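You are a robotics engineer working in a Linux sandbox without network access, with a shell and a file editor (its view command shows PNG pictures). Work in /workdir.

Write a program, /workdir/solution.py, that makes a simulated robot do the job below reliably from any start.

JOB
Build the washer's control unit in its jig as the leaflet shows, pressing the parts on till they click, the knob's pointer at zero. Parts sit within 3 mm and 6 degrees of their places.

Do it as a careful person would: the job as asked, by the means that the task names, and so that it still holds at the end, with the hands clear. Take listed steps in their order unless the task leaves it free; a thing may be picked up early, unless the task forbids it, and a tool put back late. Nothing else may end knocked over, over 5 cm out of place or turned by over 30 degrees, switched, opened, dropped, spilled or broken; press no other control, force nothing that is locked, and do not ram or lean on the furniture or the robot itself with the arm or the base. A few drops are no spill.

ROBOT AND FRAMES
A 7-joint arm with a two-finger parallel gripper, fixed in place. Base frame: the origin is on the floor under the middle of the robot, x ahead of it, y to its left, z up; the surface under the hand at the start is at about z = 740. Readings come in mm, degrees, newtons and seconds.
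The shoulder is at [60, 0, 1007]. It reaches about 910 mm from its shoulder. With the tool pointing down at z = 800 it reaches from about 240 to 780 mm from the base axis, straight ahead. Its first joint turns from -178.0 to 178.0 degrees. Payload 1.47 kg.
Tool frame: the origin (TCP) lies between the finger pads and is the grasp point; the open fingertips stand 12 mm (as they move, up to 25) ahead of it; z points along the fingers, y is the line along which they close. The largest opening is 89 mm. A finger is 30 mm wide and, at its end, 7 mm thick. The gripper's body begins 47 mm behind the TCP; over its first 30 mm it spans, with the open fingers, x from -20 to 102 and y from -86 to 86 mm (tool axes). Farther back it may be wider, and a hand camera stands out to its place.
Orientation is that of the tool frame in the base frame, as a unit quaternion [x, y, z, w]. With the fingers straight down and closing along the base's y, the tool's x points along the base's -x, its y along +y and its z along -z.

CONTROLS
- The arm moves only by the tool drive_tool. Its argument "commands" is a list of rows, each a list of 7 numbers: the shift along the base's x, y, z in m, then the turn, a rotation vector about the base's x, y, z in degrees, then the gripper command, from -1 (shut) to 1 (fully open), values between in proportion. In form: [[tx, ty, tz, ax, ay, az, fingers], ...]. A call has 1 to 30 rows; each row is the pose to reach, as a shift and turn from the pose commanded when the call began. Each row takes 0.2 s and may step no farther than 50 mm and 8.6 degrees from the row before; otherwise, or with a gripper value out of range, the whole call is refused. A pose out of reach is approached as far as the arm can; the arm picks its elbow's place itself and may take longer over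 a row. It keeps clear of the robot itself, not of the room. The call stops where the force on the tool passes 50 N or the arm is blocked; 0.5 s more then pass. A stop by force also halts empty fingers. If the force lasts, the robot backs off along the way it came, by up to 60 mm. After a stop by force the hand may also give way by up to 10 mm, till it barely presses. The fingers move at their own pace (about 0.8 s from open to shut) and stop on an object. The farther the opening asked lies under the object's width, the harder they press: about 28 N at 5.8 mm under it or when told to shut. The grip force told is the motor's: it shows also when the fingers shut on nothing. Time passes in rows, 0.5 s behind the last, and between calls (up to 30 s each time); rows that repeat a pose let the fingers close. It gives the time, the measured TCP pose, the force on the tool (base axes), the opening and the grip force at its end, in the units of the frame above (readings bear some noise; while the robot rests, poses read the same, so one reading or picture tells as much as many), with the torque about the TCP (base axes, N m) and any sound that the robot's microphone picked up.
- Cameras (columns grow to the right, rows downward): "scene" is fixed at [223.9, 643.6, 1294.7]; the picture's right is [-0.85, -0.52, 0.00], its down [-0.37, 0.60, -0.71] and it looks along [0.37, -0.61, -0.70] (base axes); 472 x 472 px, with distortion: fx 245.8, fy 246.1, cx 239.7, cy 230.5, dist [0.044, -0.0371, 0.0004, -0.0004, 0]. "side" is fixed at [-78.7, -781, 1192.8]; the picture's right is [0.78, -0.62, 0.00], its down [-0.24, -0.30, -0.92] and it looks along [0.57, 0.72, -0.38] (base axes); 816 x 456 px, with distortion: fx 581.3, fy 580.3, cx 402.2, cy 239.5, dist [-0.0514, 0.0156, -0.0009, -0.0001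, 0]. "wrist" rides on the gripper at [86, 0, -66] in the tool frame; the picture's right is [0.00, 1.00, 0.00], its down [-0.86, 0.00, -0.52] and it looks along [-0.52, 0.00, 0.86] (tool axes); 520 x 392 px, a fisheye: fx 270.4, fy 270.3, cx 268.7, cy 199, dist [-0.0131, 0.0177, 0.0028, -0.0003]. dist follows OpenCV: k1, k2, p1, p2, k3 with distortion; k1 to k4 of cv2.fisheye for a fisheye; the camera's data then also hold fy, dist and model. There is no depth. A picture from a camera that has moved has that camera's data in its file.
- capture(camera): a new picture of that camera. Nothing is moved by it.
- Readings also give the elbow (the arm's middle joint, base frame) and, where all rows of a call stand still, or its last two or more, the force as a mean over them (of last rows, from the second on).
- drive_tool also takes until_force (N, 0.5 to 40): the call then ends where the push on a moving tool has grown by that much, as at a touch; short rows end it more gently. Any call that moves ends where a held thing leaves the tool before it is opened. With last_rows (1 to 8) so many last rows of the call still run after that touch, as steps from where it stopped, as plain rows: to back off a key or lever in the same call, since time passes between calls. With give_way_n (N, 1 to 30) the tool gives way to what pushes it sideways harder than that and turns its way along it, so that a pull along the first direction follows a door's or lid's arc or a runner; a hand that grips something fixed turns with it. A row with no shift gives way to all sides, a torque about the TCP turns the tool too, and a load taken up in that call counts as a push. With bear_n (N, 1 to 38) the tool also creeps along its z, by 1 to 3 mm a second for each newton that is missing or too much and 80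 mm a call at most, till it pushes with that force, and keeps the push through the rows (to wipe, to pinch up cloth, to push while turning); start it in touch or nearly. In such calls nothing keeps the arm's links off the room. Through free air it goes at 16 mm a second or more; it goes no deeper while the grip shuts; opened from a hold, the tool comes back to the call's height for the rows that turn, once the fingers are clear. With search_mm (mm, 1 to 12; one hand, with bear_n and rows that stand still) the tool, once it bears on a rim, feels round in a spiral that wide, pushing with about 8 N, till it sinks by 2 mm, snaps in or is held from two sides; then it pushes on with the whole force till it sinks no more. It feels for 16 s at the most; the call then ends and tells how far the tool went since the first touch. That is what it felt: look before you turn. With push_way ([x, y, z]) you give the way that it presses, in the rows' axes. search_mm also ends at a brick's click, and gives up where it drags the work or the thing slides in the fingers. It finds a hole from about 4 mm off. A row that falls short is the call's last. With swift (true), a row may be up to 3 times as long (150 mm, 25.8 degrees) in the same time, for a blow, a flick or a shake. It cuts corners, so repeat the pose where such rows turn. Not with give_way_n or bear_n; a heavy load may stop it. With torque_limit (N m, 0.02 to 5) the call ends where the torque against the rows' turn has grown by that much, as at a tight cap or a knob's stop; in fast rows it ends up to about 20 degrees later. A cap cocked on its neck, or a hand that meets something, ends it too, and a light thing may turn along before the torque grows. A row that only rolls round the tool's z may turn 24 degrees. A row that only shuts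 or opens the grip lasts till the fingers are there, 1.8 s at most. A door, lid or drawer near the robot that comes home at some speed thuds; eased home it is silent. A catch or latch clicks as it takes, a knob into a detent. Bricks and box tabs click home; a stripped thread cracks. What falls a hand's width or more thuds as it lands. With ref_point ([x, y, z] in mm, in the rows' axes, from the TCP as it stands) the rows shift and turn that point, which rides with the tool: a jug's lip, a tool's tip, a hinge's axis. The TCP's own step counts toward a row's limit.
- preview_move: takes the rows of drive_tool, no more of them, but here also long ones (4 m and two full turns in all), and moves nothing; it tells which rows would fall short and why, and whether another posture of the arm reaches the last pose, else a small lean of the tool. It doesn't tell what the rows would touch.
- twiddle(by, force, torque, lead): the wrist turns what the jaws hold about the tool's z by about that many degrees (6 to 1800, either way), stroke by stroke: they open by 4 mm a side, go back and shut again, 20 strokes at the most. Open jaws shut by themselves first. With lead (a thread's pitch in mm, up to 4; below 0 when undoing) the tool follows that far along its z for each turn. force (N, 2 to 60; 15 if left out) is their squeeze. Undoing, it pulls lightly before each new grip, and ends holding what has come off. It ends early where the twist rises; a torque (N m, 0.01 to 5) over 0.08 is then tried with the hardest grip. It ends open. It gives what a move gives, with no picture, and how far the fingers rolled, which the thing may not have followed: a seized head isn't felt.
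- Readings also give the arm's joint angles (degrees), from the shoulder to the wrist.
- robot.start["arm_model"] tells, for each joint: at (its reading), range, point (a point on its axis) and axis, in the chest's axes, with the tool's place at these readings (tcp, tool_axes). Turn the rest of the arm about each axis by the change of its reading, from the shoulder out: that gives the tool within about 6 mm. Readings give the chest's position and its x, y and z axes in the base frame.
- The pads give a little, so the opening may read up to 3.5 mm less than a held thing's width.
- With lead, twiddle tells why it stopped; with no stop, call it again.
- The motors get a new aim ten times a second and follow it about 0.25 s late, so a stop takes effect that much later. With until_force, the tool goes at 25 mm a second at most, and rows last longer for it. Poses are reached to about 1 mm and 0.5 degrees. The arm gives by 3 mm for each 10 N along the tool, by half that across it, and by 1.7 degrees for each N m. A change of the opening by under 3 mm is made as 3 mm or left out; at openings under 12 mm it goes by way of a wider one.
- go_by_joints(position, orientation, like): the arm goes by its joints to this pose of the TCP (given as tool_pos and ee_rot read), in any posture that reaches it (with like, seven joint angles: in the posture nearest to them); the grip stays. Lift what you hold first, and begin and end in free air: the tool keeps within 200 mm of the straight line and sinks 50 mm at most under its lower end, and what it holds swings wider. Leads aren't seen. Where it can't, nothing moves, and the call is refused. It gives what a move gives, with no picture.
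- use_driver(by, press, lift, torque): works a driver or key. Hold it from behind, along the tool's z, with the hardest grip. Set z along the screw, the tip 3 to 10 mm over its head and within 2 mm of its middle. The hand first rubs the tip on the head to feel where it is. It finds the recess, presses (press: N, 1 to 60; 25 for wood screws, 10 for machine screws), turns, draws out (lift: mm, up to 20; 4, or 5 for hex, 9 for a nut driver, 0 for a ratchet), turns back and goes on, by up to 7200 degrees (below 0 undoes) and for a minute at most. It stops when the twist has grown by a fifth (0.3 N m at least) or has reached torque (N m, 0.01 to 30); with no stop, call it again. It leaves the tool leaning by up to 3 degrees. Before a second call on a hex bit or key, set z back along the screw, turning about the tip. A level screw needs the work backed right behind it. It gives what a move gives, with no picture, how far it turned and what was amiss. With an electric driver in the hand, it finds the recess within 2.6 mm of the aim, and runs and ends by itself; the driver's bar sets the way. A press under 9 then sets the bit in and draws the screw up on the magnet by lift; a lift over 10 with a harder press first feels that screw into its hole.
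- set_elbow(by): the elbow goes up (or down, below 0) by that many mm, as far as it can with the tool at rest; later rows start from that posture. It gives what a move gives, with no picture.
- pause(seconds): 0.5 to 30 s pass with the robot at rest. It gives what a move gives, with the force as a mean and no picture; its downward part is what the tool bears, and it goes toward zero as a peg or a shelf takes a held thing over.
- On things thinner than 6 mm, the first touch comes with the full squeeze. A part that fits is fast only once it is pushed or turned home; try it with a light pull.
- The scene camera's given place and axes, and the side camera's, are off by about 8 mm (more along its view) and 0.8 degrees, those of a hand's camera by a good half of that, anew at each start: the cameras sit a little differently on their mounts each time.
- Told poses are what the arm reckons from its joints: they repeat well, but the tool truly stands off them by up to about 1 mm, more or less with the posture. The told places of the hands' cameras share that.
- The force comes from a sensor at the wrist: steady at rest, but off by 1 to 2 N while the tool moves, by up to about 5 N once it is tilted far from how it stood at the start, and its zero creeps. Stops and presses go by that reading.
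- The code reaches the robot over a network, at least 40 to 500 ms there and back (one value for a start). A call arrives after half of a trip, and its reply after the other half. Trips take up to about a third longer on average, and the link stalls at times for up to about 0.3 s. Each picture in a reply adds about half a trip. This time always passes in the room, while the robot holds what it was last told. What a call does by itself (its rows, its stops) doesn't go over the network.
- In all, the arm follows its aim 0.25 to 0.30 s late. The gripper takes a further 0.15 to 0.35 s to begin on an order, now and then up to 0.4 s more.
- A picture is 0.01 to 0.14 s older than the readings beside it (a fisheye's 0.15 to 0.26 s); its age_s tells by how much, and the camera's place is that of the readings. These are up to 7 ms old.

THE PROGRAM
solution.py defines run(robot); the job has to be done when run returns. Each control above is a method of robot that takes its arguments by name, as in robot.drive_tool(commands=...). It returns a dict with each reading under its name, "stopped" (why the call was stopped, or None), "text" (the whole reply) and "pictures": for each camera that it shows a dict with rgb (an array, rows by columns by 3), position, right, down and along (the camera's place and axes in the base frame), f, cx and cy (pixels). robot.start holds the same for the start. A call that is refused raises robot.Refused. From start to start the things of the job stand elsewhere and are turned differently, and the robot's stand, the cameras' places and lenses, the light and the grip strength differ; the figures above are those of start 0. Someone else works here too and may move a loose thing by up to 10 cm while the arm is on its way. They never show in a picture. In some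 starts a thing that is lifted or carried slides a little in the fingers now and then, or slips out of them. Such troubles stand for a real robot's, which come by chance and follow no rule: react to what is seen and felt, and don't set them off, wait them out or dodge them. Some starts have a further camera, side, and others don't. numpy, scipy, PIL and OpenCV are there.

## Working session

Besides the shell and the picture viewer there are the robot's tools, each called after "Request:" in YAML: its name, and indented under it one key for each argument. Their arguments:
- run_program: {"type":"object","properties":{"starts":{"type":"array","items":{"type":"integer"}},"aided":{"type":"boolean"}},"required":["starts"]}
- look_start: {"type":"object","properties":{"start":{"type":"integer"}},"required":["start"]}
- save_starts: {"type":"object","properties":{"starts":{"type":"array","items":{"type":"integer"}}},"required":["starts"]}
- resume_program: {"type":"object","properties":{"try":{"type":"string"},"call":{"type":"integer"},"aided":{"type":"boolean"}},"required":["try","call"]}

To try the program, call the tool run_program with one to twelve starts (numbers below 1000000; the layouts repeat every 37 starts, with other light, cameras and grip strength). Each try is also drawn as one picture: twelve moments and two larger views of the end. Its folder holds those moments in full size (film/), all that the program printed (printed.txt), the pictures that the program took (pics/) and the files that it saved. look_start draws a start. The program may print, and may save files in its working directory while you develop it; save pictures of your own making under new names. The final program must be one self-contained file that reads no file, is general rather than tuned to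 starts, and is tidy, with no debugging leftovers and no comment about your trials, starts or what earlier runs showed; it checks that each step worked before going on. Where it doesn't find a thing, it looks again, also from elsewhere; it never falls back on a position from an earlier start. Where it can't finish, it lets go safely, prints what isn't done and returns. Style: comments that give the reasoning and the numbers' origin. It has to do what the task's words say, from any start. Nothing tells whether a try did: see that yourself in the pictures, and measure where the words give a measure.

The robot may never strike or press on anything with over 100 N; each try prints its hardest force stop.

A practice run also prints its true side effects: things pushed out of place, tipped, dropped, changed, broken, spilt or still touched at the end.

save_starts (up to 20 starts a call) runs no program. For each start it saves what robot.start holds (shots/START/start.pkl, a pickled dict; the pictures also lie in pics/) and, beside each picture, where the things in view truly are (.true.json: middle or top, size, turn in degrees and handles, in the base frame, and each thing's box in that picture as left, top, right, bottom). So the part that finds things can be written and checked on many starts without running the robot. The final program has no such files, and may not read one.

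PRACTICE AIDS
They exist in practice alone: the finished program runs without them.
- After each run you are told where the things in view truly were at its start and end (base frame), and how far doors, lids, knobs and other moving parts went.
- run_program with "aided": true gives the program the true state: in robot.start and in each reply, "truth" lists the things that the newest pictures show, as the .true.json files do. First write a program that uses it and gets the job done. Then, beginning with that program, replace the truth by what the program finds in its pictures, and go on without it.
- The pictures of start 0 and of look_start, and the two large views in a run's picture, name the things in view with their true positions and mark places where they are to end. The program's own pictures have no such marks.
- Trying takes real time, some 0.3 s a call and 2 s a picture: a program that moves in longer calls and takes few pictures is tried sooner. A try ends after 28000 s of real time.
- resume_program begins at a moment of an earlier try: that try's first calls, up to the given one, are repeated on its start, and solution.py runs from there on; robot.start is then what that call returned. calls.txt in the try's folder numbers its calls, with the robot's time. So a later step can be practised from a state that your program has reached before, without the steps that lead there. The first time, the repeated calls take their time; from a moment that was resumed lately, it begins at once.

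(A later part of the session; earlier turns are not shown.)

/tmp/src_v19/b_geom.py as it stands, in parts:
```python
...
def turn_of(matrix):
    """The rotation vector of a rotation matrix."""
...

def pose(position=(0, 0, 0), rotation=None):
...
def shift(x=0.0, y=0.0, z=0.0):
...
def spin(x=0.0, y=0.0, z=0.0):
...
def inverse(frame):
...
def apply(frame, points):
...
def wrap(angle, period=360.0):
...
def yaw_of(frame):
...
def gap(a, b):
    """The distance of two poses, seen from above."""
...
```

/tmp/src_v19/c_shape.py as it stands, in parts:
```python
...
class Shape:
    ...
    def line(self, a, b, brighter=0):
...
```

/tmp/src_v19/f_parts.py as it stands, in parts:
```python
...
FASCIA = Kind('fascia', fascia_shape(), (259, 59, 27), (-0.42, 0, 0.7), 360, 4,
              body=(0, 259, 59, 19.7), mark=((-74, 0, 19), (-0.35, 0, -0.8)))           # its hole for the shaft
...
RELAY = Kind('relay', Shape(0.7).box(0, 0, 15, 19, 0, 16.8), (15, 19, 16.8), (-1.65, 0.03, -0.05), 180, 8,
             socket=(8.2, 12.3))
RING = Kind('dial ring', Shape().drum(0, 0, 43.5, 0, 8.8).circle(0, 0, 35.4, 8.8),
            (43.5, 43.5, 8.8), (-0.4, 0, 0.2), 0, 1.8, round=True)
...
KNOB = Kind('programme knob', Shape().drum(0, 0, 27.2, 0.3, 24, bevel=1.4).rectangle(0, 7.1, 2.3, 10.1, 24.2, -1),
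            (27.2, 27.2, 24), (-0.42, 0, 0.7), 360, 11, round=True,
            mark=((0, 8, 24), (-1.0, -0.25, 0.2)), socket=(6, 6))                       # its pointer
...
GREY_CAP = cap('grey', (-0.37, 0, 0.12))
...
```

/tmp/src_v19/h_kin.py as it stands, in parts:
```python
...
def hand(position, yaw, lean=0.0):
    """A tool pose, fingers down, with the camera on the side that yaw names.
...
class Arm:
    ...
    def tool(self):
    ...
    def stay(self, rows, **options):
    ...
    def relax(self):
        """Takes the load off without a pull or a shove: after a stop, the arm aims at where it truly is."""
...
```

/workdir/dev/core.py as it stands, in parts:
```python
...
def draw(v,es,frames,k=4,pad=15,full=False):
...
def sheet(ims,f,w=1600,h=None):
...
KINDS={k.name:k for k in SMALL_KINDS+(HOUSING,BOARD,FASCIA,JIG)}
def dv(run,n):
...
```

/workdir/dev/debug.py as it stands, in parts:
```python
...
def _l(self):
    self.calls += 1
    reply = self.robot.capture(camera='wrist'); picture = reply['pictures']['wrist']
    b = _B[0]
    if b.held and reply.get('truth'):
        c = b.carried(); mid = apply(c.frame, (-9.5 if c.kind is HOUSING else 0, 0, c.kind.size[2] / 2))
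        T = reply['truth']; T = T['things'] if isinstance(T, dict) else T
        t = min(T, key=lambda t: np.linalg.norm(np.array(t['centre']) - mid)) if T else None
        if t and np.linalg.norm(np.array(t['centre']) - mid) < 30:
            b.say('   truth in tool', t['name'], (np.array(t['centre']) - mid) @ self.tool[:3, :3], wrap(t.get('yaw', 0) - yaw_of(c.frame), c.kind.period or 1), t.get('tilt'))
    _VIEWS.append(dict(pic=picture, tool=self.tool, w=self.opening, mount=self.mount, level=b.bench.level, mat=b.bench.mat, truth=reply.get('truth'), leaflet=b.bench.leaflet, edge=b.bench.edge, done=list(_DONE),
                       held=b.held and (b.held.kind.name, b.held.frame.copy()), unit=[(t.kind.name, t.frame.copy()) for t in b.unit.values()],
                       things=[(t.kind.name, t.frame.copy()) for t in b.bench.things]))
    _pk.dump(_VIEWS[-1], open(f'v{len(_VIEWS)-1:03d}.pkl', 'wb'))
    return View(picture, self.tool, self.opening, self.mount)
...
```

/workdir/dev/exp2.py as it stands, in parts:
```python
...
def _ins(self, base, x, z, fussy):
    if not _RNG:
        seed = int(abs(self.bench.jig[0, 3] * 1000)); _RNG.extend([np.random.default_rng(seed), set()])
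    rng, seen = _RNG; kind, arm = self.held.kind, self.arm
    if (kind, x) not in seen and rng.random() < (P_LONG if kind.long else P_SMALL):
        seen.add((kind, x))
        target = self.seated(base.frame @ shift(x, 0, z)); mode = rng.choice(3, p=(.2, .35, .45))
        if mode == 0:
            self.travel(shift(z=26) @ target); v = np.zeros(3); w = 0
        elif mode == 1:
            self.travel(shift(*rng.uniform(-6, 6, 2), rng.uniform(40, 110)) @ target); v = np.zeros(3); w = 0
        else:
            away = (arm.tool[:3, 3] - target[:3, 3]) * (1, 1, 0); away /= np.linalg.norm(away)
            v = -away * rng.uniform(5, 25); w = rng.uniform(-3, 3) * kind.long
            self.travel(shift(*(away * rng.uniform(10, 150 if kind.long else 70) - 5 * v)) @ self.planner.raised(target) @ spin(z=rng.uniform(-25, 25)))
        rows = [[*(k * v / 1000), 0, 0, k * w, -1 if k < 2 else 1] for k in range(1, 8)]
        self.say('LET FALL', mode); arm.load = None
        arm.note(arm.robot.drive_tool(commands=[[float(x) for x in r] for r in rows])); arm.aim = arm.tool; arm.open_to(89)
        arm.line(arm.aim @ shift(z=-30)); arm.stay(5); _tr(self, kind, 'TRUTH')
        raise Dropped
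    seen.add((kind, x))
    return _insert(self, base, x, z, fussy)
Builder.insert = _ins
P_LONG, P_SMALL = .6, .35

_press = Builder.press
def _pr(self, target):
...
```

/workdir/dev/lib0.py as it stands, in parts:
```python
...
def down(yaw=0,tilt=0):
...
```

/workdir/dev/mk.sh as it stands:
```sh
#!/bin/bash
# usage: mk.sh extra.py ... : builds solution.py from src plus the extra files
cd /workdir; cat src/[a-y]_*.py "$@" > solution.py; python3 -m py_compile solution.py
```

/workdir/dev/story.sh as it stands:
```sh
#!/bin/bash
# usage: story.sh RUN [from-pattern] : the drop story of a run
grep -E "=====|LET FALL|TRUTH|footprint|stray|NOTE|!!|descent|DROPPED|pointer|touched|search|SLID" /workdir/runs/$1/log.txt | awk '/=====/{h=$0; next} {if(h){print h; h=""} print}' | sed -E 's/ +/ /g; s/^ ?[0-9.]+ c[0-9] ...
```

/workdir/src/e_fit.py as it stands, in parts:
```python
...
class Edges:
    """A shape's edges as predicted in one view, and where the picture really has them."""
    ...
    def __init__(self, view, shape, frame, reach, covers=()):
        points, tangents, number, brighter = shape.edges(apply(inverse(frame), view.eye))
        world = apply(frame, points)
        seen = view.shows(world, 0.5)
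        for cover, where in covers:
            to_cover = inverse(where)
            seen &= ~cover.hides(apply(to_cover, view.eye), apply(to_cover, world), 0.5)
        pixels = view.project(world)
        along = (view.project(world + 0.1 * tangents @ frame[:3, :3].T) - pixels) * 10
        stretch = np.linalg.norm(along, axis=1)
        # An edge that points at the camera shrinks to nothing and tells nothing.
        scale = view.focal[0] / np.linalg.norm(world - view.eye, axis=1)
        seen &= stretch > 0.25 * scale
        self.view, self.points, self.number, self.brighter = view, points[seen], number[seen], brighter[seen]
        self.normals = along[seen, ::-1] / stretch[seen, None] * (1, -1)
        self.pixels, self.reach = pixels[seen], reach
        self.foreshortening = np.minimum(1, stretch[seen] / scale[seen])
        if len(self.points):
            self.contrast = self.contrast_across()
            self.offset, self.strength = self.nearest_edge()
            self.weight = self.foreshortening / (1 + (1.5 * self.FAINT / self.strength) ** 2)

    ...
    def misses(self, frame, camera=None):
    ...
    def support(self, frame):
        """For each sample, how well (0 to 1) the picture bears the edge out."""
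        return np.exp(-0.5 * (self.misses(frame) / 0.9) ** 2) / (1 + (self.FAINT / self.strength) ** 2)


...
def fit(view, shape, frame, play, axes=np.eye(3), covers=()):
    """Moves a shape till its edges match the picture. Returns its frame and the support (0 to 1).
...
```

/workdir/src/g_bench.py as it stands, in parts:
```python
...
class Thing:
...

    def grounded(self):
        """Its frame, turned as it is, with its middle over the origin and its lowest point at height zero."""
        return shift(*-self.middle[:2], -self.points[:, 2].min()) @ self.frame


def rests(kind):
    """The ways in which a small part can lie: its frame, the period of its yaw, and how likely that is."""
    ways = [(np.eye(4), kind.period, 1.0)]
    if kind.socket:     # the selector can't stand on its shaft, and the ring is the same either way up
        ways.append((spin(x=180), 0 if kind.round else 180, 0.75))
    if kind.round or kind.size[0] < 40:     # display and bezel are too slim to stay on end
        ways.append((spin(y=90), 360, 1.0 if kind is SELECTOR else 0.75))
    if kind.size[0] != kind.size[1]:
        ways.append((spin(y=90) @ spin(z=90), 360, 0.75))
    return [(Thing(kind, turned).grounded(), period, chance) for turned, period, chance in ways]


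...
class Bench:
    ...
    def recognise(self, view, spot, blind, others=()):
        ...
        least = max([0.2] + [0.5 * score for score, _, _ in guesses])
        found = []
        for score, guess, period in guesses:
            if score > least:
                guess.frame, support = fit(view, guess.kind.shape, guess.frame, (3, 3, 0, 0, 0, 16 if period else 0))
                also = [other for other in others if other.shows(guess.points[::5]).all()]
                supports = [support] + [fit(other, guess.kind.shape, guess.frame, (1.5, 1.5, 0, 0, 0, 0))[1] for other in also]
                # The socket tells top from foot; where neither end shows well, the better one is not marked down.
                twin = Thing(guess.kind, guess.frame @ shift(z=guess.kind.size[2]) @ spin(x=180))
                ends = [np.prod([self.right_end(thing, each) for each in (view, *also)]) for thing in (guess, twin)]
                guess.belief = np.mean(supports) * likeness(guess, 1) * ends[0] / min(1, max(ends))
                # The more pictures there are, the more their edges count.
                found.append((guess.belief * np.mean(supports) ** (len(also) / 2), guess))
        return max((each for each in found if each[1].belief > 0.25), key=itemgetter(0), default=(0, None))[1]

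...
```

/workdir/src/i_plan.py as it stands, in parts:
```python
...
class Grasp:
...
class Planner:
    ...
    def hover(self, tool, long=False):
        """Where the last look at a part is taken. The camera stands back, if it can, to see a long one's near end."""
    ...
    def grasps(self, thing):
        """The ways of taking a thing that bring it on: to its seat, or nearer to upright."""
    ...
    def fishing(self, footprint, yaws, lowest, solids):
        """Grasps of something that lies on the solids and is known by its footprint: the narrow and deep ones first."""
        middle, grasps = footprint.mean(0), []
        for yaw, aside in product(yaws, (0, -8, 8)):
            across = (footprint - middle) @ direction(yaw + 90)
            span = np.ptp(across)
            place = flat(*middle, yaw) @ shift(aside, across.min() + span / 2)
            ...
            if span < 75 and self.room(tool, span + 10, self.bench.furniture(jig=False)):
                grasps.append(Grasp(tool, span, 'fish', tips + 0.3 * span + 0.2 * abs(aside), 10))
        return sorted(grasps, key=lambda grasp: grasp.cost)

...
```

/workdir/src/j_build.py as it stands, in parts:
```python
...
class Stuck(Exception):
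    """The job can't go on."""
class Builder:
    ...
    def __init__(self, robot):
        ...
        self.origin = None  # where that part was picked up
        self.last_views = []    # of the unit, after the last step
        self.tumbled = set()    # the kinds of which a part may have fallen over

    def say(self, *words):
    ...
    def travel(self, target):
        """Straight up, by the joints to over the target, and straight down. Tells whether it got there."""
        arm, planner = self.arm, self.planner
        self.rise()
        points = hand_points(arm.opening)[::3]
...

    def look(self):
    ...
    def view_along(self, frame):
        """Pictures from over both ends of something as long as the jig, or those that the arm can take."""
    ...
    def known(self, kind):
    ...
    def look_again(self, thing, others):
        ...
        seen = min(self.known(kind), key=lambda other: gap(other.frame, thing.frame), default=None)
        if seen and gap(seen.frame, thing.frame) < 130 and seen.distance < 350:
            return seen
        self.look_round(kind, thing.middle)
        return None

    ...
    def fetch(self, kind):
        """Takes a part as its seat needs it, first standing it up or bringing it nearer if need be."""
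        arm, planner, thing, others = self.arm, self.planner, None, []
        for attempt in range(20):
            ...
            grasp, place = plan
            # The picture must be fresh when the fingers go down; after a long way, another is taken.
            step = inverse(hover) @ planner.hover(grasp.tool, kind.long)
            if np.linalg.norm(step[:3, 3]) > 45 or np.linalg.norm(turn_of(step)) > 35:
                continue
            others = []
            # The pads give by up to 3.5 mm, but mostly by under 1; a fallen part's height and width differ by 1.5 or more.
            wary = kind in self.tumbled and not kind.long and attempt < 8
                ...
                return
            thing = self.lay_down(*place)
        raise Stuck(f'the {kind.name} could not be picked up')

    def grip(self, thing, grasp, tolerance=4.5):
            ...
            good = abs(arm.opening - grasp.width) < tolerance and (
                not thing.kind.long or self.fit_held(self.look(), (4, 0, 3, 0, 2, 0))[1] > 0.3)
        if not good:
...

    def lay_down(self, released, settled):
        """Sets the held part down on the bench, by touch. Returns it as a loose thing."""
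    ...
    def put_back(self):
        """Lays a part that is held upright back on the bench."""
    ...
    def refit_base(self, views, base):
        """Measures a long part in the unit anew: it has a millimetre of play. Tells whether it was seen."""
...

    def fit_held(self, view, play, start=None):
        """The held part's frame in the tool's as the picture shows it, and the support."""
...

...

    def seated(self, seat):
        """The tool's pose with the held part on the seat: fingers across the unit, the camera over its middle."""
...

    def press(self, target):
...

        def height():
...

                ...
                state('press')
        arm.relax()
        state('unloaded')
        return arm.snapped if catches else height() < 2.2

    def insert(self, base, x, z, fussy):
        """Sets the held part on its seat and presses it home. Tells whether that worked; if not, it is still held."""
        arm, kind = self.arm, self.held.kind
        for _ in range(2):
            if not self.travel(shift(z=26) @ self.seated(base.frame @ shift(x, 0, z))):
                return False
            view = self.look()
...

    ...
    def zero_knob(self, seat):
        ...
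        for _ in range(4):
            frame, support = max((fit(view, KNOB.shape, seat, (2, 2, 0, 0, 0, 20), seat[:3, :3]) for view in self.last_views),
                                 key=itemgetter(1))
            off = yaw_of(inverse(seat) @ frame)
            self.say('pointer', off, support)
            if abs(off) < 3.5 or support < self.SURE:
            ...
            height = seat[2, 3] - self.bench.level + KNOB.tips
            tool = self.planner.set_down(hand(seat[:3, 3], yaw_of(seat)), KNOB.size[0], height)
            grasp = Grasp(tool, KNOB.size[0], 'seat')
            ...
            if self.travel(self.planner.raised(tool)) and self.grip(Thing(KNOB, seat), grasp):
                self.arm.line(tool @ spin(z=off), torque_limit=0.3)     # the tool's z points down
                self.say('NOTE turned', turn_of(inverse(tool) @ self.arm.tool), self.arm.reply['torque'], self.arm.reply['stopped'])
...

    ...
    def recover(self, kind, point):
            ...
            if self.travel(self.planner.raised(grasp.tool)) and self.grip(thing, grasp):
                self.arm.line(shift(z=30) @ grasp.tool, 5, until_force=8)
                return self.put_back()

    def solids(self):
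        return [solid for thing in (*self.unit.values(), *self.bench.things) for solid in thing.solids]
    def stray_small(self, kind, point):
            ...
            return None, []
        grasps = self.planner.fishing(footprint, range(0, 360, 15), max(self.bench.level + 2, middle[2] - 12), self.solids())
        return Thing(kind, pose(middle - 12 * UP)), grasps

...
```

View /tmp/a.png

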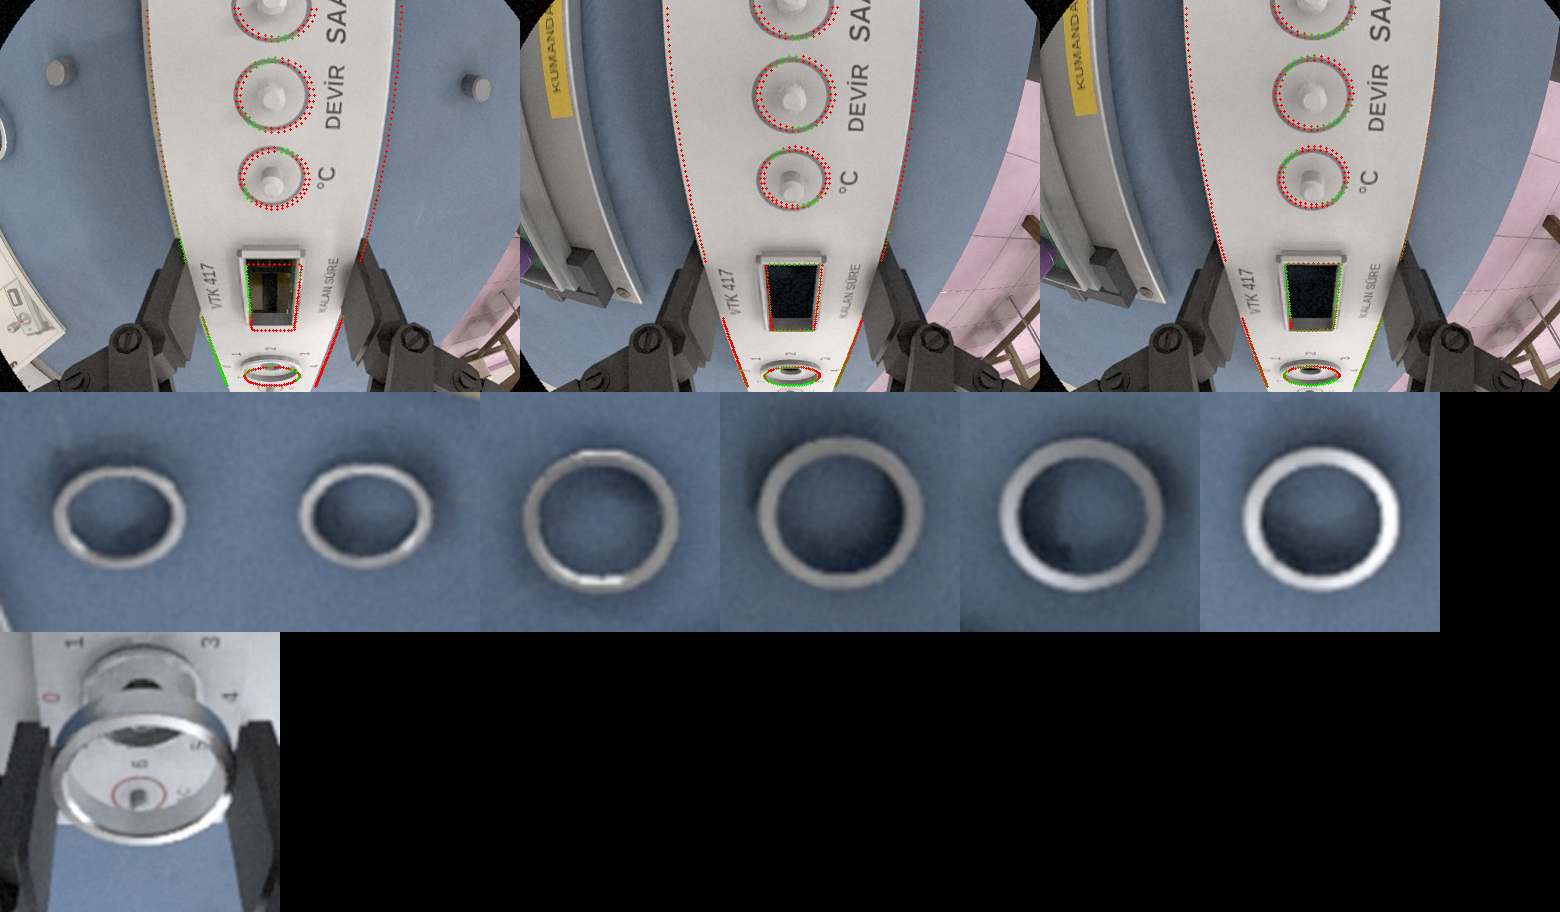

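```bash
cd /workdir && cat > dev/t_held.py <<'E'
"""Support of in-hand fits of long parts, right and wrongly shifted."""
exec(open('/workdir/dev/core.py').read())
import re
def sup(self, frame):
    scale=self.view.focal[0]/np.linalg.norm(apply(frame,self.points)-self.view.eye,axis=1)
    return np.exp(-0.5*(self.misses(frame)/np.maximum(0.9,K*scale))**2)/(1+(self.FAINT/self.strength)**2)
Edges.support=sup
def seq(v,kind,f,plays):
    for p in plays: f,s=fit(v,kind.shape,f,p,v.tool[:3,:3])
    return f,s
A=[(4,0,3,0,2,0)]; B=[(6,0,10,0,7,0),(2,1.5,0,0,0,1),(2,0,2,0,1.5,0)]; C=[(6,0,10,0,7,0),(2,0,2,0,1.5,0)]
R={}
for run in sorted(glob.glob('/workdir/runs/0[12][890]_*'))[int(sys.argv[1])::2]:
    if '/010' in run: continue
    L=open(run+'/log.txt').read().splitlines(); run=run.split('/')[-1]
    N=sorted({int(re.search(r' v(\d+)',l).group(1)) for l in L if ' held [' in l})
    for n in N[:60]:
        d=pickle.load(open(f'/workdir/runs/{run}/v{n:03d}.pkl','rb'))
        if not d['held'] or not KINDS[d['held'][0]].long: continue
        v=dv(run,n); kind=v.held.kind; row=[]
        for K,plays in ((0,A),(0.4,A),(0.4,C),(0.4,B)):
            f,s=seq(v,kind,v.held.frame,plays); row.append(s)
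        row+=[seq(v,kind,v.held.frame@shift(dx),B)[1] for dx in (-22,35)]
        R.setdefault(kind.name,[]).append(row+list((inverse(v.tool)@f-inverse(v.tool)@v.held.frame)[:3,3]))
pickle.dump(R,open(f'/tmp/held{sys.argv[1]}.pkl','wb'))
E
(OMP_NUM_THREADS=1 timeout 550 python3 dev/t_held.py 0 &) ; OMP_NUM_THREADS=1 timeout 550 python3 dev/t_held.py 1; sleep 8; python3 - <<'E'
import pickle,numpy as np
np.set_printoptions(precision=2,suppress=True,linewidth=170)
a,b=(pickle.load(open(f'/tmp/held{i}.pkl','rb')) for i in (0,1))
for k in a:
    x=np.array(a[k]+b[k]); print(k,len(x)); print(np.percentile(x,(0,5,25,50,95,100),axis=0))
E
```

```text
housing 60
[[ 0.18  0.21  0.38  0.43  0.01  0.01 -3.57 -1.57 -1.58]
 [ 0.47  0.51  0.48  0.51  0.01  0.01 -1.   -0.5  -1.09]
 [ 0.52  0.57  0.55  0.59  0.03  0.02 -0.32 -0.28 -0.29]
 [ 0.57  0.6   0.59  0.65  0.05  0.03  0.06  0.01  0.14]
 [ 0.68  0.73  0.73  0.74  0.14  0.06  5.49  0.87  2.88]
 [ 0.71  0.75  0.74  0.75  0.29  0.07  6.46  1.93  5.56]]
circuit board 52
[[ 0.48  0.48  0.49  0.64  0.15  0.17 -1.7  -0.77 -4.72]
 [ 0.5   0.52  0.5   0.65  0.19  0.19 -0.62 -0.53 -2.61]
 [ 0.62  0.65  0.65  0.71  0.24  0.24 -0.07 -0.15 -1.96]
 [ 0.67  0.69  0.7   0.73  0.29  0.3   0.11  0.08 -0.57]
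 [ 0.76  0.77  0.77  0.79  0.45  0.44  1.42  0.62  0.25]
 [ 0.81  0.81  0.81  0.82  0.47  0.48  1.73  0.9   0.64]]
fascia 45
[[ 0.14  0.18  0.21  0.24  0.09  0.08 -2.05 -0.86 -7.35]
 [ 0.27  0.35  0.31  0.32  0.11  0.1  -1.14 -0.66 -1.47]
 [ 0.43  0.52  0.47  0.64  0.13  0.16 -0.39 -0.42 -0.61]
 [ 0.56  0.64  0.63  0.83  0.42  0.2  -0.12 -0.12 -0.39]
 [ 0.83  0.87  0.87  0.93  0.64  0.27  1.06  0.54  1.1 ]
 [ 0.9   0.9   0.9   0.94  0.67  0.29  1.45  0.91  2.43]]
```

```bash
cd /workdir && cat > /tmp/show.py <<'E'
src=open('/workdir/dev/t_held.py').read(); exec(src[:src.index('R={}')]); K=0.4
ims=[]
for run in sorted(glob.glob('/workdir/runs/0[12][890]_*')):
    if '/010' in run: continue
    L=open(run+'/log.txt').read().splitlines(); run=run.split('/')[-1]
    for n in sorted({int(re.search(r' v(\d+)',l).group(1)) for l in L if ' held [' in l}):
        d=pickle.load(open(f'/workdir/runs/{run}/v{n:03d}.pkl','rb'))
        if not d['held'] or d['held'][0]!='fascia': continue
        v=dv(run,n); f,s=seq(v,FASCIA,v.held.frame,B)
        if s<0.5:
            print(run,n,round(s,2),(inverse(v.tool)@f-inverse(v.tool)@v.held.frame)[:3,3],turn_of(v.tool),[l[-40:] for l in L if f' v{n-1} ' in l and 'truth in' in l][-1:]); ims.append(draw(v,[Edges(v,FASCIA.shape,f,2)],[f],k=1,full=True))
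sheet(ims[:9],'/tmp/a.png')
E
timeout 300 python3 /tmp/show.py
```

```text
018_start3 52 0.45 [ 1.29  0.35 -1.74] [126.56 128.     0.  ] ['h in tool fascia [-0.5  0.9  1.2] 0.35 0']
019_start19 281 0.38 [ 1.08  0.19 -1.58] [150.9  -98.14   0.18] ['n tool fascia [ 0.38  0.22 -0.3 ] 0.08 0']
020_start20 149 0.24 [ 1.45 -0.08 -7.35] [ -82.   -131.29  -20.26] [' tool fascia [ 0.48  0.6  -0.31] -0.08 0']
020_start26 99 0.26 [-1.94 -0.32  1.12] [-168.03   64.23   -0.  ] [' tool fascia [-0.31  0.02 -0.49] -0.16 0']
020_start26 101 0.3 [-2.05 -0.42  1.02] [-168.03   64.23   -0.  ] [' tool fascia [-0.11 -0.68 -0.49] -0.16 0']
```

View /tmp/a.png

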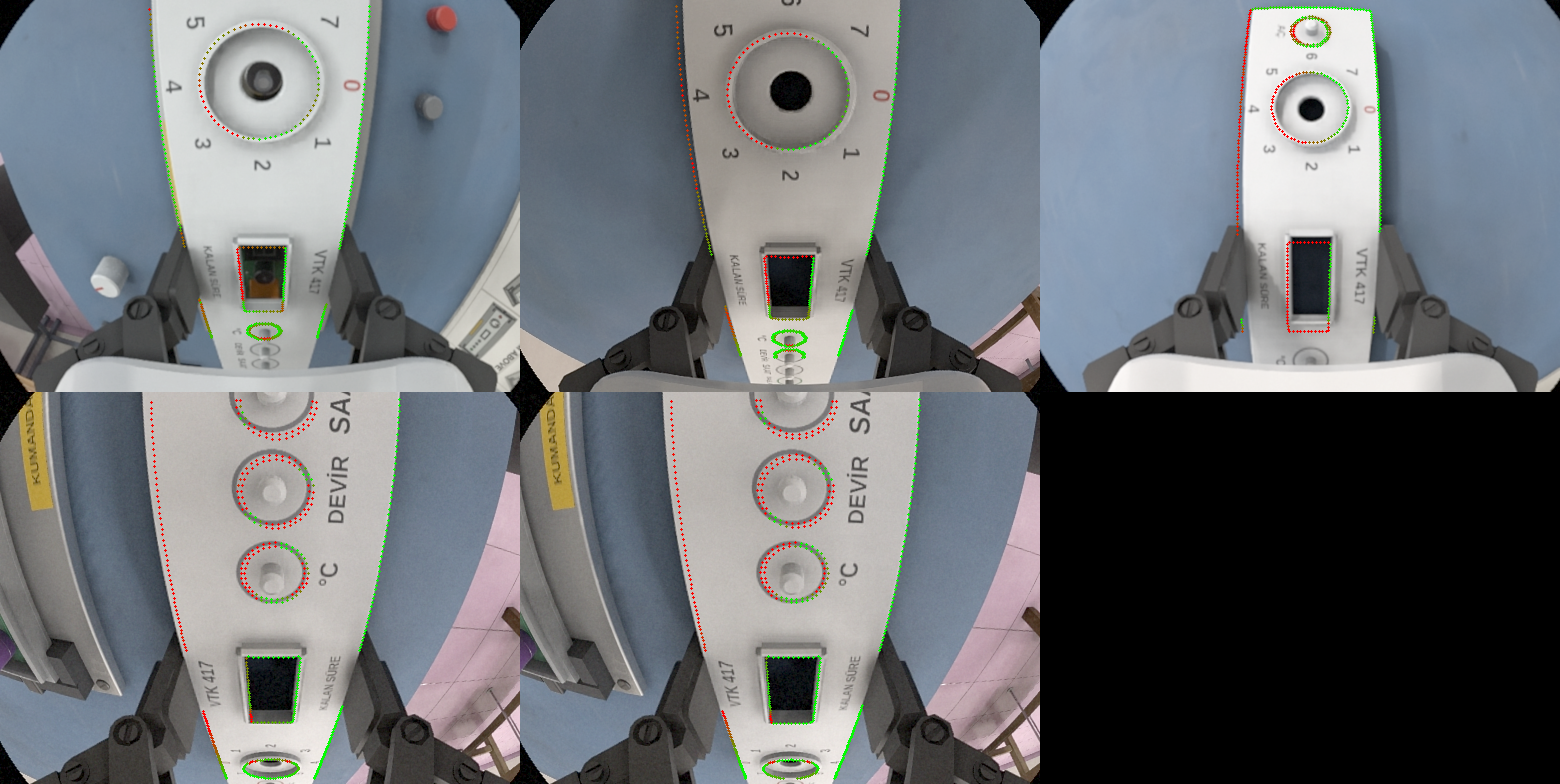

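```bash
cd /workdir && python3 - <<'E'
p='dev/t_held.py'; s=open(p).read()
s=s.replace("((0,A),(0.4,A),(0.4,C),(0.4,B))","((0.4,B),(0.4,[(4,1.5,0,0,0,1)]+B),(0.4,[(4,1.5,6,0,0,0)]+B),(0.4,[(6,1.5,8,0,0,0),(3,0,4,0,7,0),(2,1,0,0,0,1),(2,0,2,0,1.5,0)]))")
s=s.replace("        row+=[seq(v,kind,v.held.frame@shift(dx),B)[1] for dx in (-22,35)]\n","")
open(p,'w').write(s)
E
(OMP_NUM_THREADS=1 timeout 550 python3 dev/t_held.py 0 &) ; OMP_NUM_THREADS=1 timeout 550 python3 dev/t_held.py 1; sleep 8; python3 - <<'E'
import pickle,numpy as np
np.set_printoptions(precision=2,suppress=True,linewidth=170)
a,b=(pickle.load(open(f'/tmp/held{i}.pkl','rb')) for i in (0,1))
for k in a:
    x=np.array(a[k]+b[k]); print(k,len(x)); print(np.percentile(x,(0,5,25,50,95,100),axis=0))
E
```

```text
housing 60
[[ 0.43  0.54  0.62  0.49 -0.85 -1.   -0.87]
 [ 0.51  0.62  0.64  0.64 -0.32 -0.89 -0.59]
 [ 0.59  0.69  0.69  0.69 -0.02 -0.5  -0.36]
 [ 0.65  0.72  0.72  0.72  0.34 -0.02 -0.21]
 [ 0.74  0.78  0.77  0.77  0.89  0.7   0.38]
 [ 0.75  0.79  0.79  0.79  6.77  1.11  0.78]]
circuit board 52
[[ 0.64  0.57  0.59  0.59 -1.7  -0.78 -2.91]
 [ 0.65  0.65  0.65  0.65 -0.63 -0.53 -2.43]
 [ 0.71  0.7   0.71  0.72 -0.12 -0.22 -1.94]
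 [ 0.73  0.73  0.73  0.73  0.09  0.1  -0.44]
 [ 0.79  0.79  0.79  0.79  1.13  0.75  0.18]
 [ 0.82  0.82  0.82  0.82  1.58  0.94  0.4 ]]
fascia 45
[[ 0.24  0.3   0.64  0.64 -0.64 -1.02 -1.04]
 [ 0.32  0.66  0.75  0.75 -0.56 -0.79 -0.86]
 [ 0.64  0.8   0.81  0.81 -0.31 -0.49 -0.59]
 [ 0.83  0.87  0.88  0.88 -0.07 -0.12 -0.41]
 [ 0.93  0.94  0.94  0.94  0.75  0.78  0.17]
 [ 0.94  0.96  0.96  0.96  1.01  1.41  2.53]]
```

```bash
cd /workdir && python3 - <<'E'
import re,glob,numpy as np
D={}
for f in glob.glob('runs/019_*/log.txt')+glob.glob('runs/020_*/log.txt'):
    for l in open(f):
        if ' base ' in l:
            k=l.split(' base ')[1].split(' (')[0]; s=[float(x) for x in re.findall(r' ([\d.]+)\)',l)]
            if s: D.setdefault((k,len(s)),[]).append((max(s),f[5:16],l.split()[2]))
for k,v in sorted(D.items()):
    v.sort(); print(k,len(v),v[:3],[v[int(len(v)*q)][0] for q in (.05,.1,.5)])
E
grep -B4 "SLID [234]" runs/020_start{14,23}/log.txt | grep -E "truth|SLID|held" | cut -c1-150 | sed 's/.*log.txt.//' | head -12
```

```text
('circuit board', 1) 84 [(0.1, '020_start14', 'v149'), (0.1, '020_start14', 'v157'), (0.11, '020_start14', 'v150')] [0.11, 0.12, 0.78]
('circuit board', 2) 83 [(0.62, '019_start21', 'v31'), (0.62, '020_start20', 'v49'), (0.63, '020_start20', 'v45')] [0.65, 0.66, 0.74]
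('fascia', 1) 59 [(0.58, '020_start25', 'v166'), (0.6, '019_start18', 'v133'), (0.6, '020_start16', 'v154')] [0.6, 0.63, 0.69]
('fascia', 2) 37 [(0.63, '020_start16', 'v188'), (0.64, '020_start16', 'v164'), (0.64, '020_start16', 'v184')] [0.64, 0.65, 0.77]
('housing', 2) 98 [(0.54, '020_start16', 'v95'), (0.56, '019_start17', 'v30'), (0.56, '020_start16', 'v55')] [0.58, 0.6, 0.69]
 319.2 c184 v40 held [ 0.4   0.   -1.71] [ 0.   -0.15 -0.  ] 0.70
 328.3 c188 v40    truth in tool circuit board [-0.12 -0.33 -1.76] 0.00 0
 328.3 c188 v41 held [-0.57 -0.   -3.05] [-0.    0.13  0.  ] 0.62
 328.3 c188 v41 held [-0.56 -0.   -3.07] [-0.    0.11  0.  ] 0.62
 328.3 c188 v41 SLID 3.04 0.11
 228.9 c142 v35 held [-0.91  0.    2.81] [-0.    1.42  0.  ] 0.51
 234.6 c146 v35    truth in tool unit housing [0.59 0.22 0.4 ] -0.16 0
 234.6 c146 v36 held [-0.4  -0.    1.98] [-0.    1.76  0.  ] 0.50
 234.6 c146 v36 held [-0.66 -0.    2.32] [-0.    1.65  0.  ] 0.49
 234.6 c146 v36 SLID 2.41 1.65
 343.1 c212 v48 held [ 0.65 -0.   -2.08] [-0.   -0.14 -0.  ] 0.75
 352.0 c216 v48    truth in tool circuit board [ 0.92  0.04 -1.7 ] -0.32 0
```

```bash
cd /workdir && python3 - <<'E'
def rep(a,b):
    global s
    assert s.count(a)==1,(s.count(a),a)
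    s=s.replace(a,b)
p='src/e_fit.py'; s=open(p).read()
rep('''        self.foreshortening = np.minimum(1, stretch[seen] / scale[seen])
''','''        self.foreshortening = np.minimum(1, stretch[seen] / scale[seen])
        self.tolerance = np.maximum(0.9, 0.4 * scale[seen])     # the blur, or the 0.4 mm to which the shapes are known
''')
rep("(self.misses(frame) / 0.9)","(self.misses(frame) / self.tolerance)")
open(p,'w').write(s)

p='src/g_bench.py'; s=open(p).read()
rep('''    def grounded(self):''','''    def overturned(self):
        """Its frame with top and foot exchanged."""
        return self.frame @ shift(z=self.kind.size[2]) @ spin(x=180)

    def grounded(self):''')
rep("twin = Thing(guess.kind, guess.frame @ shift(z=guess.kind.size[2]) @ spin(x=180))","twin = Thing(guess.kind, guess.overturned())")
rep("and the ring is the same either way up","and the ring looks the same either way up")
open(p,'w').write(s)

p='src/i_plan.py'; s=open(p).read()
rep('''                grasps.append(Grasp(tool, span, 'fish', tips + 0.3 * span + 0.2 * abs(aside), 10))
''','''                # What has dropped onto a socket or peg can't turn, and jams in a grip that is not square to the unit.
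                skew = abs(wrap(yaw - yaw_of(self.bench.jig), 90)) > 1
                grasps.append(Grasp(tool, span, 'fish', tips + 0.3 * span + 0.2 * abs(aside) + 4 * skew, 10))
''')
open(p,'w').write(s)

p='src/j_build.py'; s=open(p).read()
rep("range(0, 360, 15), max(self.bench.level + 2, middle[2] - 12), self.solids())","yaw_of(self.bench.jig) + np.arange(0, 360, 15),\n                                      max(self.bench.level + 2, middle[2] - 12), self.solids())")
rep('''                self.arm.line(shift(z=30) @ grasp.tool, 5, until_force=8)
''','''                # Giving way, the hand centres on the part; pushed sideways, that would lift what it sits on.
                self.arm.stay(4, give_way_n=1)
                self.say('centred', (inverse(grasp.tool) @ self.arm.tool)[:3, 3], turn_of(inverse(grasp.tool) @ self.arm.tool), self.arm.reply['force'], self.arm.opening)
                self.arm.aim = self.arm.tool
                self.arm.line(shift(z=30) @ self.arm.aim, 5, until_force=8)
''')
old=s[s.index("    def fit_held(self"):s.index("    def seated(self")]
rep(old,'''    def fit_held(self, view):
        """The held part's frame in the tool's as the picture shows it, and the support."""
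        kind, frame = self.held.kind, view.tool @ self.held.frame
        if kind.long:       # shift, tilt and skew are too many for one search, so they take turns
            plays = (4, 1.5, 6, 0, 0, 0), (6, 0, 10, 0, 7, 0), (2, 1.5, 0, 0, 0, 1), (2, 0, 2, 0, 1.5, 0)
        else:               # on a small part, a slide down the fingers looks like one along them
            plays = [(5, 1, 0, 0, 0, 10 if kind is KNOB else 3 if kind.period else 0)]
        for play in plays:
            frame, support = fit(view, kind.shape, frame, play, view.tool[:3, :3])
        self.say('held', (inverse(view.tool) @ frame - self.held.frame)[:3, 3], turn_of(inverse(view.tool) @ frame @ inverse(self.held.frame)), support)
        return inverse(view.tool) @ frame, support

    def measure_held(self, view):
        """Takes note of how the part sits in the fingers now. Tells whether it sits well enough to be fitted."""
        held = self.held
        frame, support = self.fit_held(view)
        change, middle = frame @ inverse(held.frame), apply(held.frame, (held.kind.body[0], 0, 0))
        # Between the pads it can only slide in their plane, and tilt about the line of the fingers.
        slide, tilt = (apply(change, middle) - middle) * (1, 0, 1), turn_of(change)[1]
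        slid = np.linalg.norm(slide)
        if support < self.SURE or slid > 2.5 and not held.kind.long:
            self.say('SLID?', slide, support)
            return False
        if held.kind.long and max(slid, abs(tilt)) > 1.5:
            self.say('SLID', slide, tilt)
            held.frame = pose(middle + slide) @ spin(y=tilt) @ pose(-middle) @ held.frame
            return slid < 7 and abs(tilt) < 5
        # Nothing has slid. The picture before the grasp and this one are equally good, to 0.5 mm; so they are averaged.
        held.frame = pose(held.frame[:3, 3] + (slide[0] / 2, 0, 0), (frame if held.kind is KNOB else held.frame)[:3, :3])
        return True

''')
rep("not thing.kind.long or self.fit_held(self.look(), (4, 0, 3, 0, 2, 0))[1] > 0.3)","not thing.kind.long or self.fit_held(self.look())[1] > self.SURE)")
rep('''            # The picture must be fresh when the fingers go down; after a long way, another is taken.
            step = inverse(hover) @ planner.hover(grasp.tool, kind.long)
            if np.linalg.norm(step[:3, 3]) > 45 or np.linalg.norm(turn_of(step)) > 35:
                continue
            others = []
''','''            # The picture should be fresh when the fingers go down. If it calls for a grasp a long
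            # way off, another is taken from there; but only once, as two grasps may be equally good.
            step = inverse(hover) @ planner.hover(grasp.tool, kind.long)
            if np.linalg.norm(step[:3, 3]) > 45 or np.linalg.norm(turn_of(step)) > 35:
                retaken = not retaken
                if retaken or not self.travel(hover @ step):
                    continue
            others, retaken = [], False
''')
rep("arm, planner, thing, others = self.arm, self.planner, None, []","arm, planner = self.arm, self.planner\n        thing, others, retaken = None, [], False")
rep('''        if seen and gap(seen.frame, thing.frame) < 130 and seen.distance < 350:
''','''        if seen and gap(seen.frame, thing.frame) < 130 and seen.distance < 350:
            if kind is RING and seen.frame[:3, 2] @ thing.frame[:3, 2] < -0.5:      # a picture doesn't tell its top
                seen.frame = seen.overturned()
''')
rep('''        self.lay_down(*place)

    def let_go''','''        return self.lay_down(*place)

    def let_go''')
rep("                return self.put_back()\n","                self.put_back()\n                return\n")
rep('''                    self.put_back()
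                    self.tumbled.add(kind)
''','''                    thing = self.put_back()
                    # Upside down, the ring slips right over its rim and meets no catch.
                    if kind is RING and kind in self.tumbled and self.sank:
                        thing.frame = thing.overturned()
                    self.tumbled.add(kind)
                    if not self.refit_base(self.view_along(self.bench.jig), base):
                        raise Stuck(f'the {onto.name} has left its place')
''')
rep('''        arm.relax()
        state('unloaded')
''','''        arm.relax()
        state('unloaded')
        self.sank = height() < 0 and gap(arm.tool, target) < 3
''')
rep('''        arm, kind = self.arm, self.held.kind
        for _ in range(2):
''','''        arm, kind = self.arm, self.held.kind
        self.sank = False
        for _ in range(2):
''')
rep('''        self.last_views = []    # of the unit''','''        self.sank = False   # whether it went all the way down onto its seat
        self.last_views = []    # of the unit''')
old=s[s.index("            frame, support = max((fit(view, KNOB.shape, seat"):s.index("            self.say('pointer'")]
rep(old,'''            view = min(self.last_views, key=lambda view: gap(view.camera, seat))
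            frame, support = max((fit(view, KNOB.shape, seat @ spin(z=turned), (2, 2, 0, 0, 0, 12), seat[:3, :3])
                                  for turned in range(0, 360, 20)), key=itemgetter(1))
            off = yaw_of(inverse(seat) @ frame)
''')
rep("hand(seat[:3, 3], yaw_of(seat)), KNOB.size[0], height)","hand(seat[:3, 3], yaw_of(seat) + off / 2), KNOB.size[0], height)")
rep("torque_limit=0.3)     # the tool's z points down","torque_limit=0.4)     # the tool's z points down")
open(p,'w').write(s)
E
cat > /tmp/k.py <<'E'
exec(open('/workdir/dev/core.py').read())
import re
for f in sorted(glob.glob('/workdir/runs/0[12][890]_*/log.txt')):
    run=f.split('/')[-2]; t=open(f).read()
    if '===== programme' not in t: continue
    t=t.split('===== programme')[1].split('===== red')[0]
    for l in t.splitlines():
        if ' pointer ' in l or ('inspected' in l and run<'020'):
            n=int(re.search(r' v(\d+)',l).group(1)); V=[dv(run,n)]+([dv(run,n-1)] if run>'019' else []); seat=[u for u in V[0].unit if u.kind is FASCIA][0].frame@shift(-74,0,20.7)
            for v in V:
                F=sorted(((round(s,2),round(yaw_of(inverse(seat)@g))) for g,s in (fit(v,KNOB.shape,seat@spin(z=a),(2,2,0,0,0,12),seat[:3,:3]) for a in range(0,360,20))),reverse=True)
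                print(run,n,round(gap(v.camera,seat)),F[0],[x for x in F if abs(x[1]-F[0][1])>10][:2])
E
timeout 300 python3 /tmp/k.py
```

```text
018_start0 66 43 (0.62, -1) [(0.02, 80), (0.01, 180)]
018_start11 73 53 (0.75, -1) [(0.07, -38), (0.05, 42)]
018_start12 62 47 (0.67, 2) [(0.05, 180), (0.05, 138)]
018_start13 68 46 (0.68, 1) [(0.06, 38), (0.06, -178)]
018_start3 62 45 (0.62, -1) [(0.01, 180), (0.01, 140)]
018_start6 73 41 (0.63, 0) [(0.01, 140), (0.01, 100)]
018_start7 62 50 (0.66, 0) [(0.02, 140), (0.01, 60)]
019_start15 130 48 (0.7, 0) [(0.02, 39), (0.01, 160)]
019_start15 130 197 (0.56, 1) [(0.17, 94), (0.13, 85)]
019_start18 108 192 (0.53, 0) [(0.2, 95), (0.12, 124)]
019_start18 108 44 (0.65, 0) [(0.01, 140), (0.01, 120)]
020_start16 148 193 (0.52, 16) [(0.48, -11), (0.21, 96)]
020_start16 148 45 (0.65, 14) [(0.04, 179), (0.04, 82)]
020_start16 150 44 (0.63, 7) [(0.07, -21), (0.04, 39)]
020_start16 150 193 (0.53, 11) [(0.18, 96), (0.18, 85)]
020_start16 152 44 (0.61, 1) [(0.03, 81), (0.03, -118)]
020_start16 152 193 (0.51, -5) [(0.5, 6), (0.17, -39)]
020_start26 146 187 (0.58, 9) [(0.25, 82), (0.22, 125)]
020_start26 146 39 (0.73, 8) [(0.09, -24), (0.06, 159)]
020_start26 148 39 (0.72, 0) [(0.05, 140), (0.05, 122)]
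020_start26 148 188 (0.58, 3) [(0.17, 122), (0.16, 85)]
```

```bash
cd /workdir && python3 - <<'E'
p='dev/exp2.py'; s=open(p).read()
s=s.replace("seed = int(abs(self.bench.jig[0, 3] * 1000))","seed = int(abs(self.bench.jig[0, 3] * 1000)) + 1")
s=s.replace("    if (kind, x) not in seen and rng.random() < (P_LONG if kind.long else P_SMALL):","    forced = (kind, x) in ((RELAY, 110), (GREY_CAP, 68))\n    if (kind, x) not in seen and (forced or rng.random() < (P_LONG if kind.long else P_SMALL)):")
s=s.replace("mode = rng.choice(3, p=(.2, .35, .45))","mode = 0 if forced else rng.choice(3, p=(.2, .45, .35))")
s=s.replace("P_LONG, P_SMALL = .6, .35","P_LONG, P_SMALL = .1, .25")
s=s[:s.index("_press = Builder.press")]
s+='''
_fetch = Builder.fetch
def _fe(self, kind):
    if kind is RING and not getattr(self, 'ringed', 0) and int(self.bench.jig[1, 3]) % 2:
        self.ringed = 1; self.say('NOTE ring marked')
        for t in self.known(RING): t.frame = t.overturned()
    return _fetch(self, kind)
Builder.fetch = _fe
'''
open(p,'w').write(s)
E
dev/mk.sh dev/debug.py dev/exp2.py
```

```text
(no output)
```

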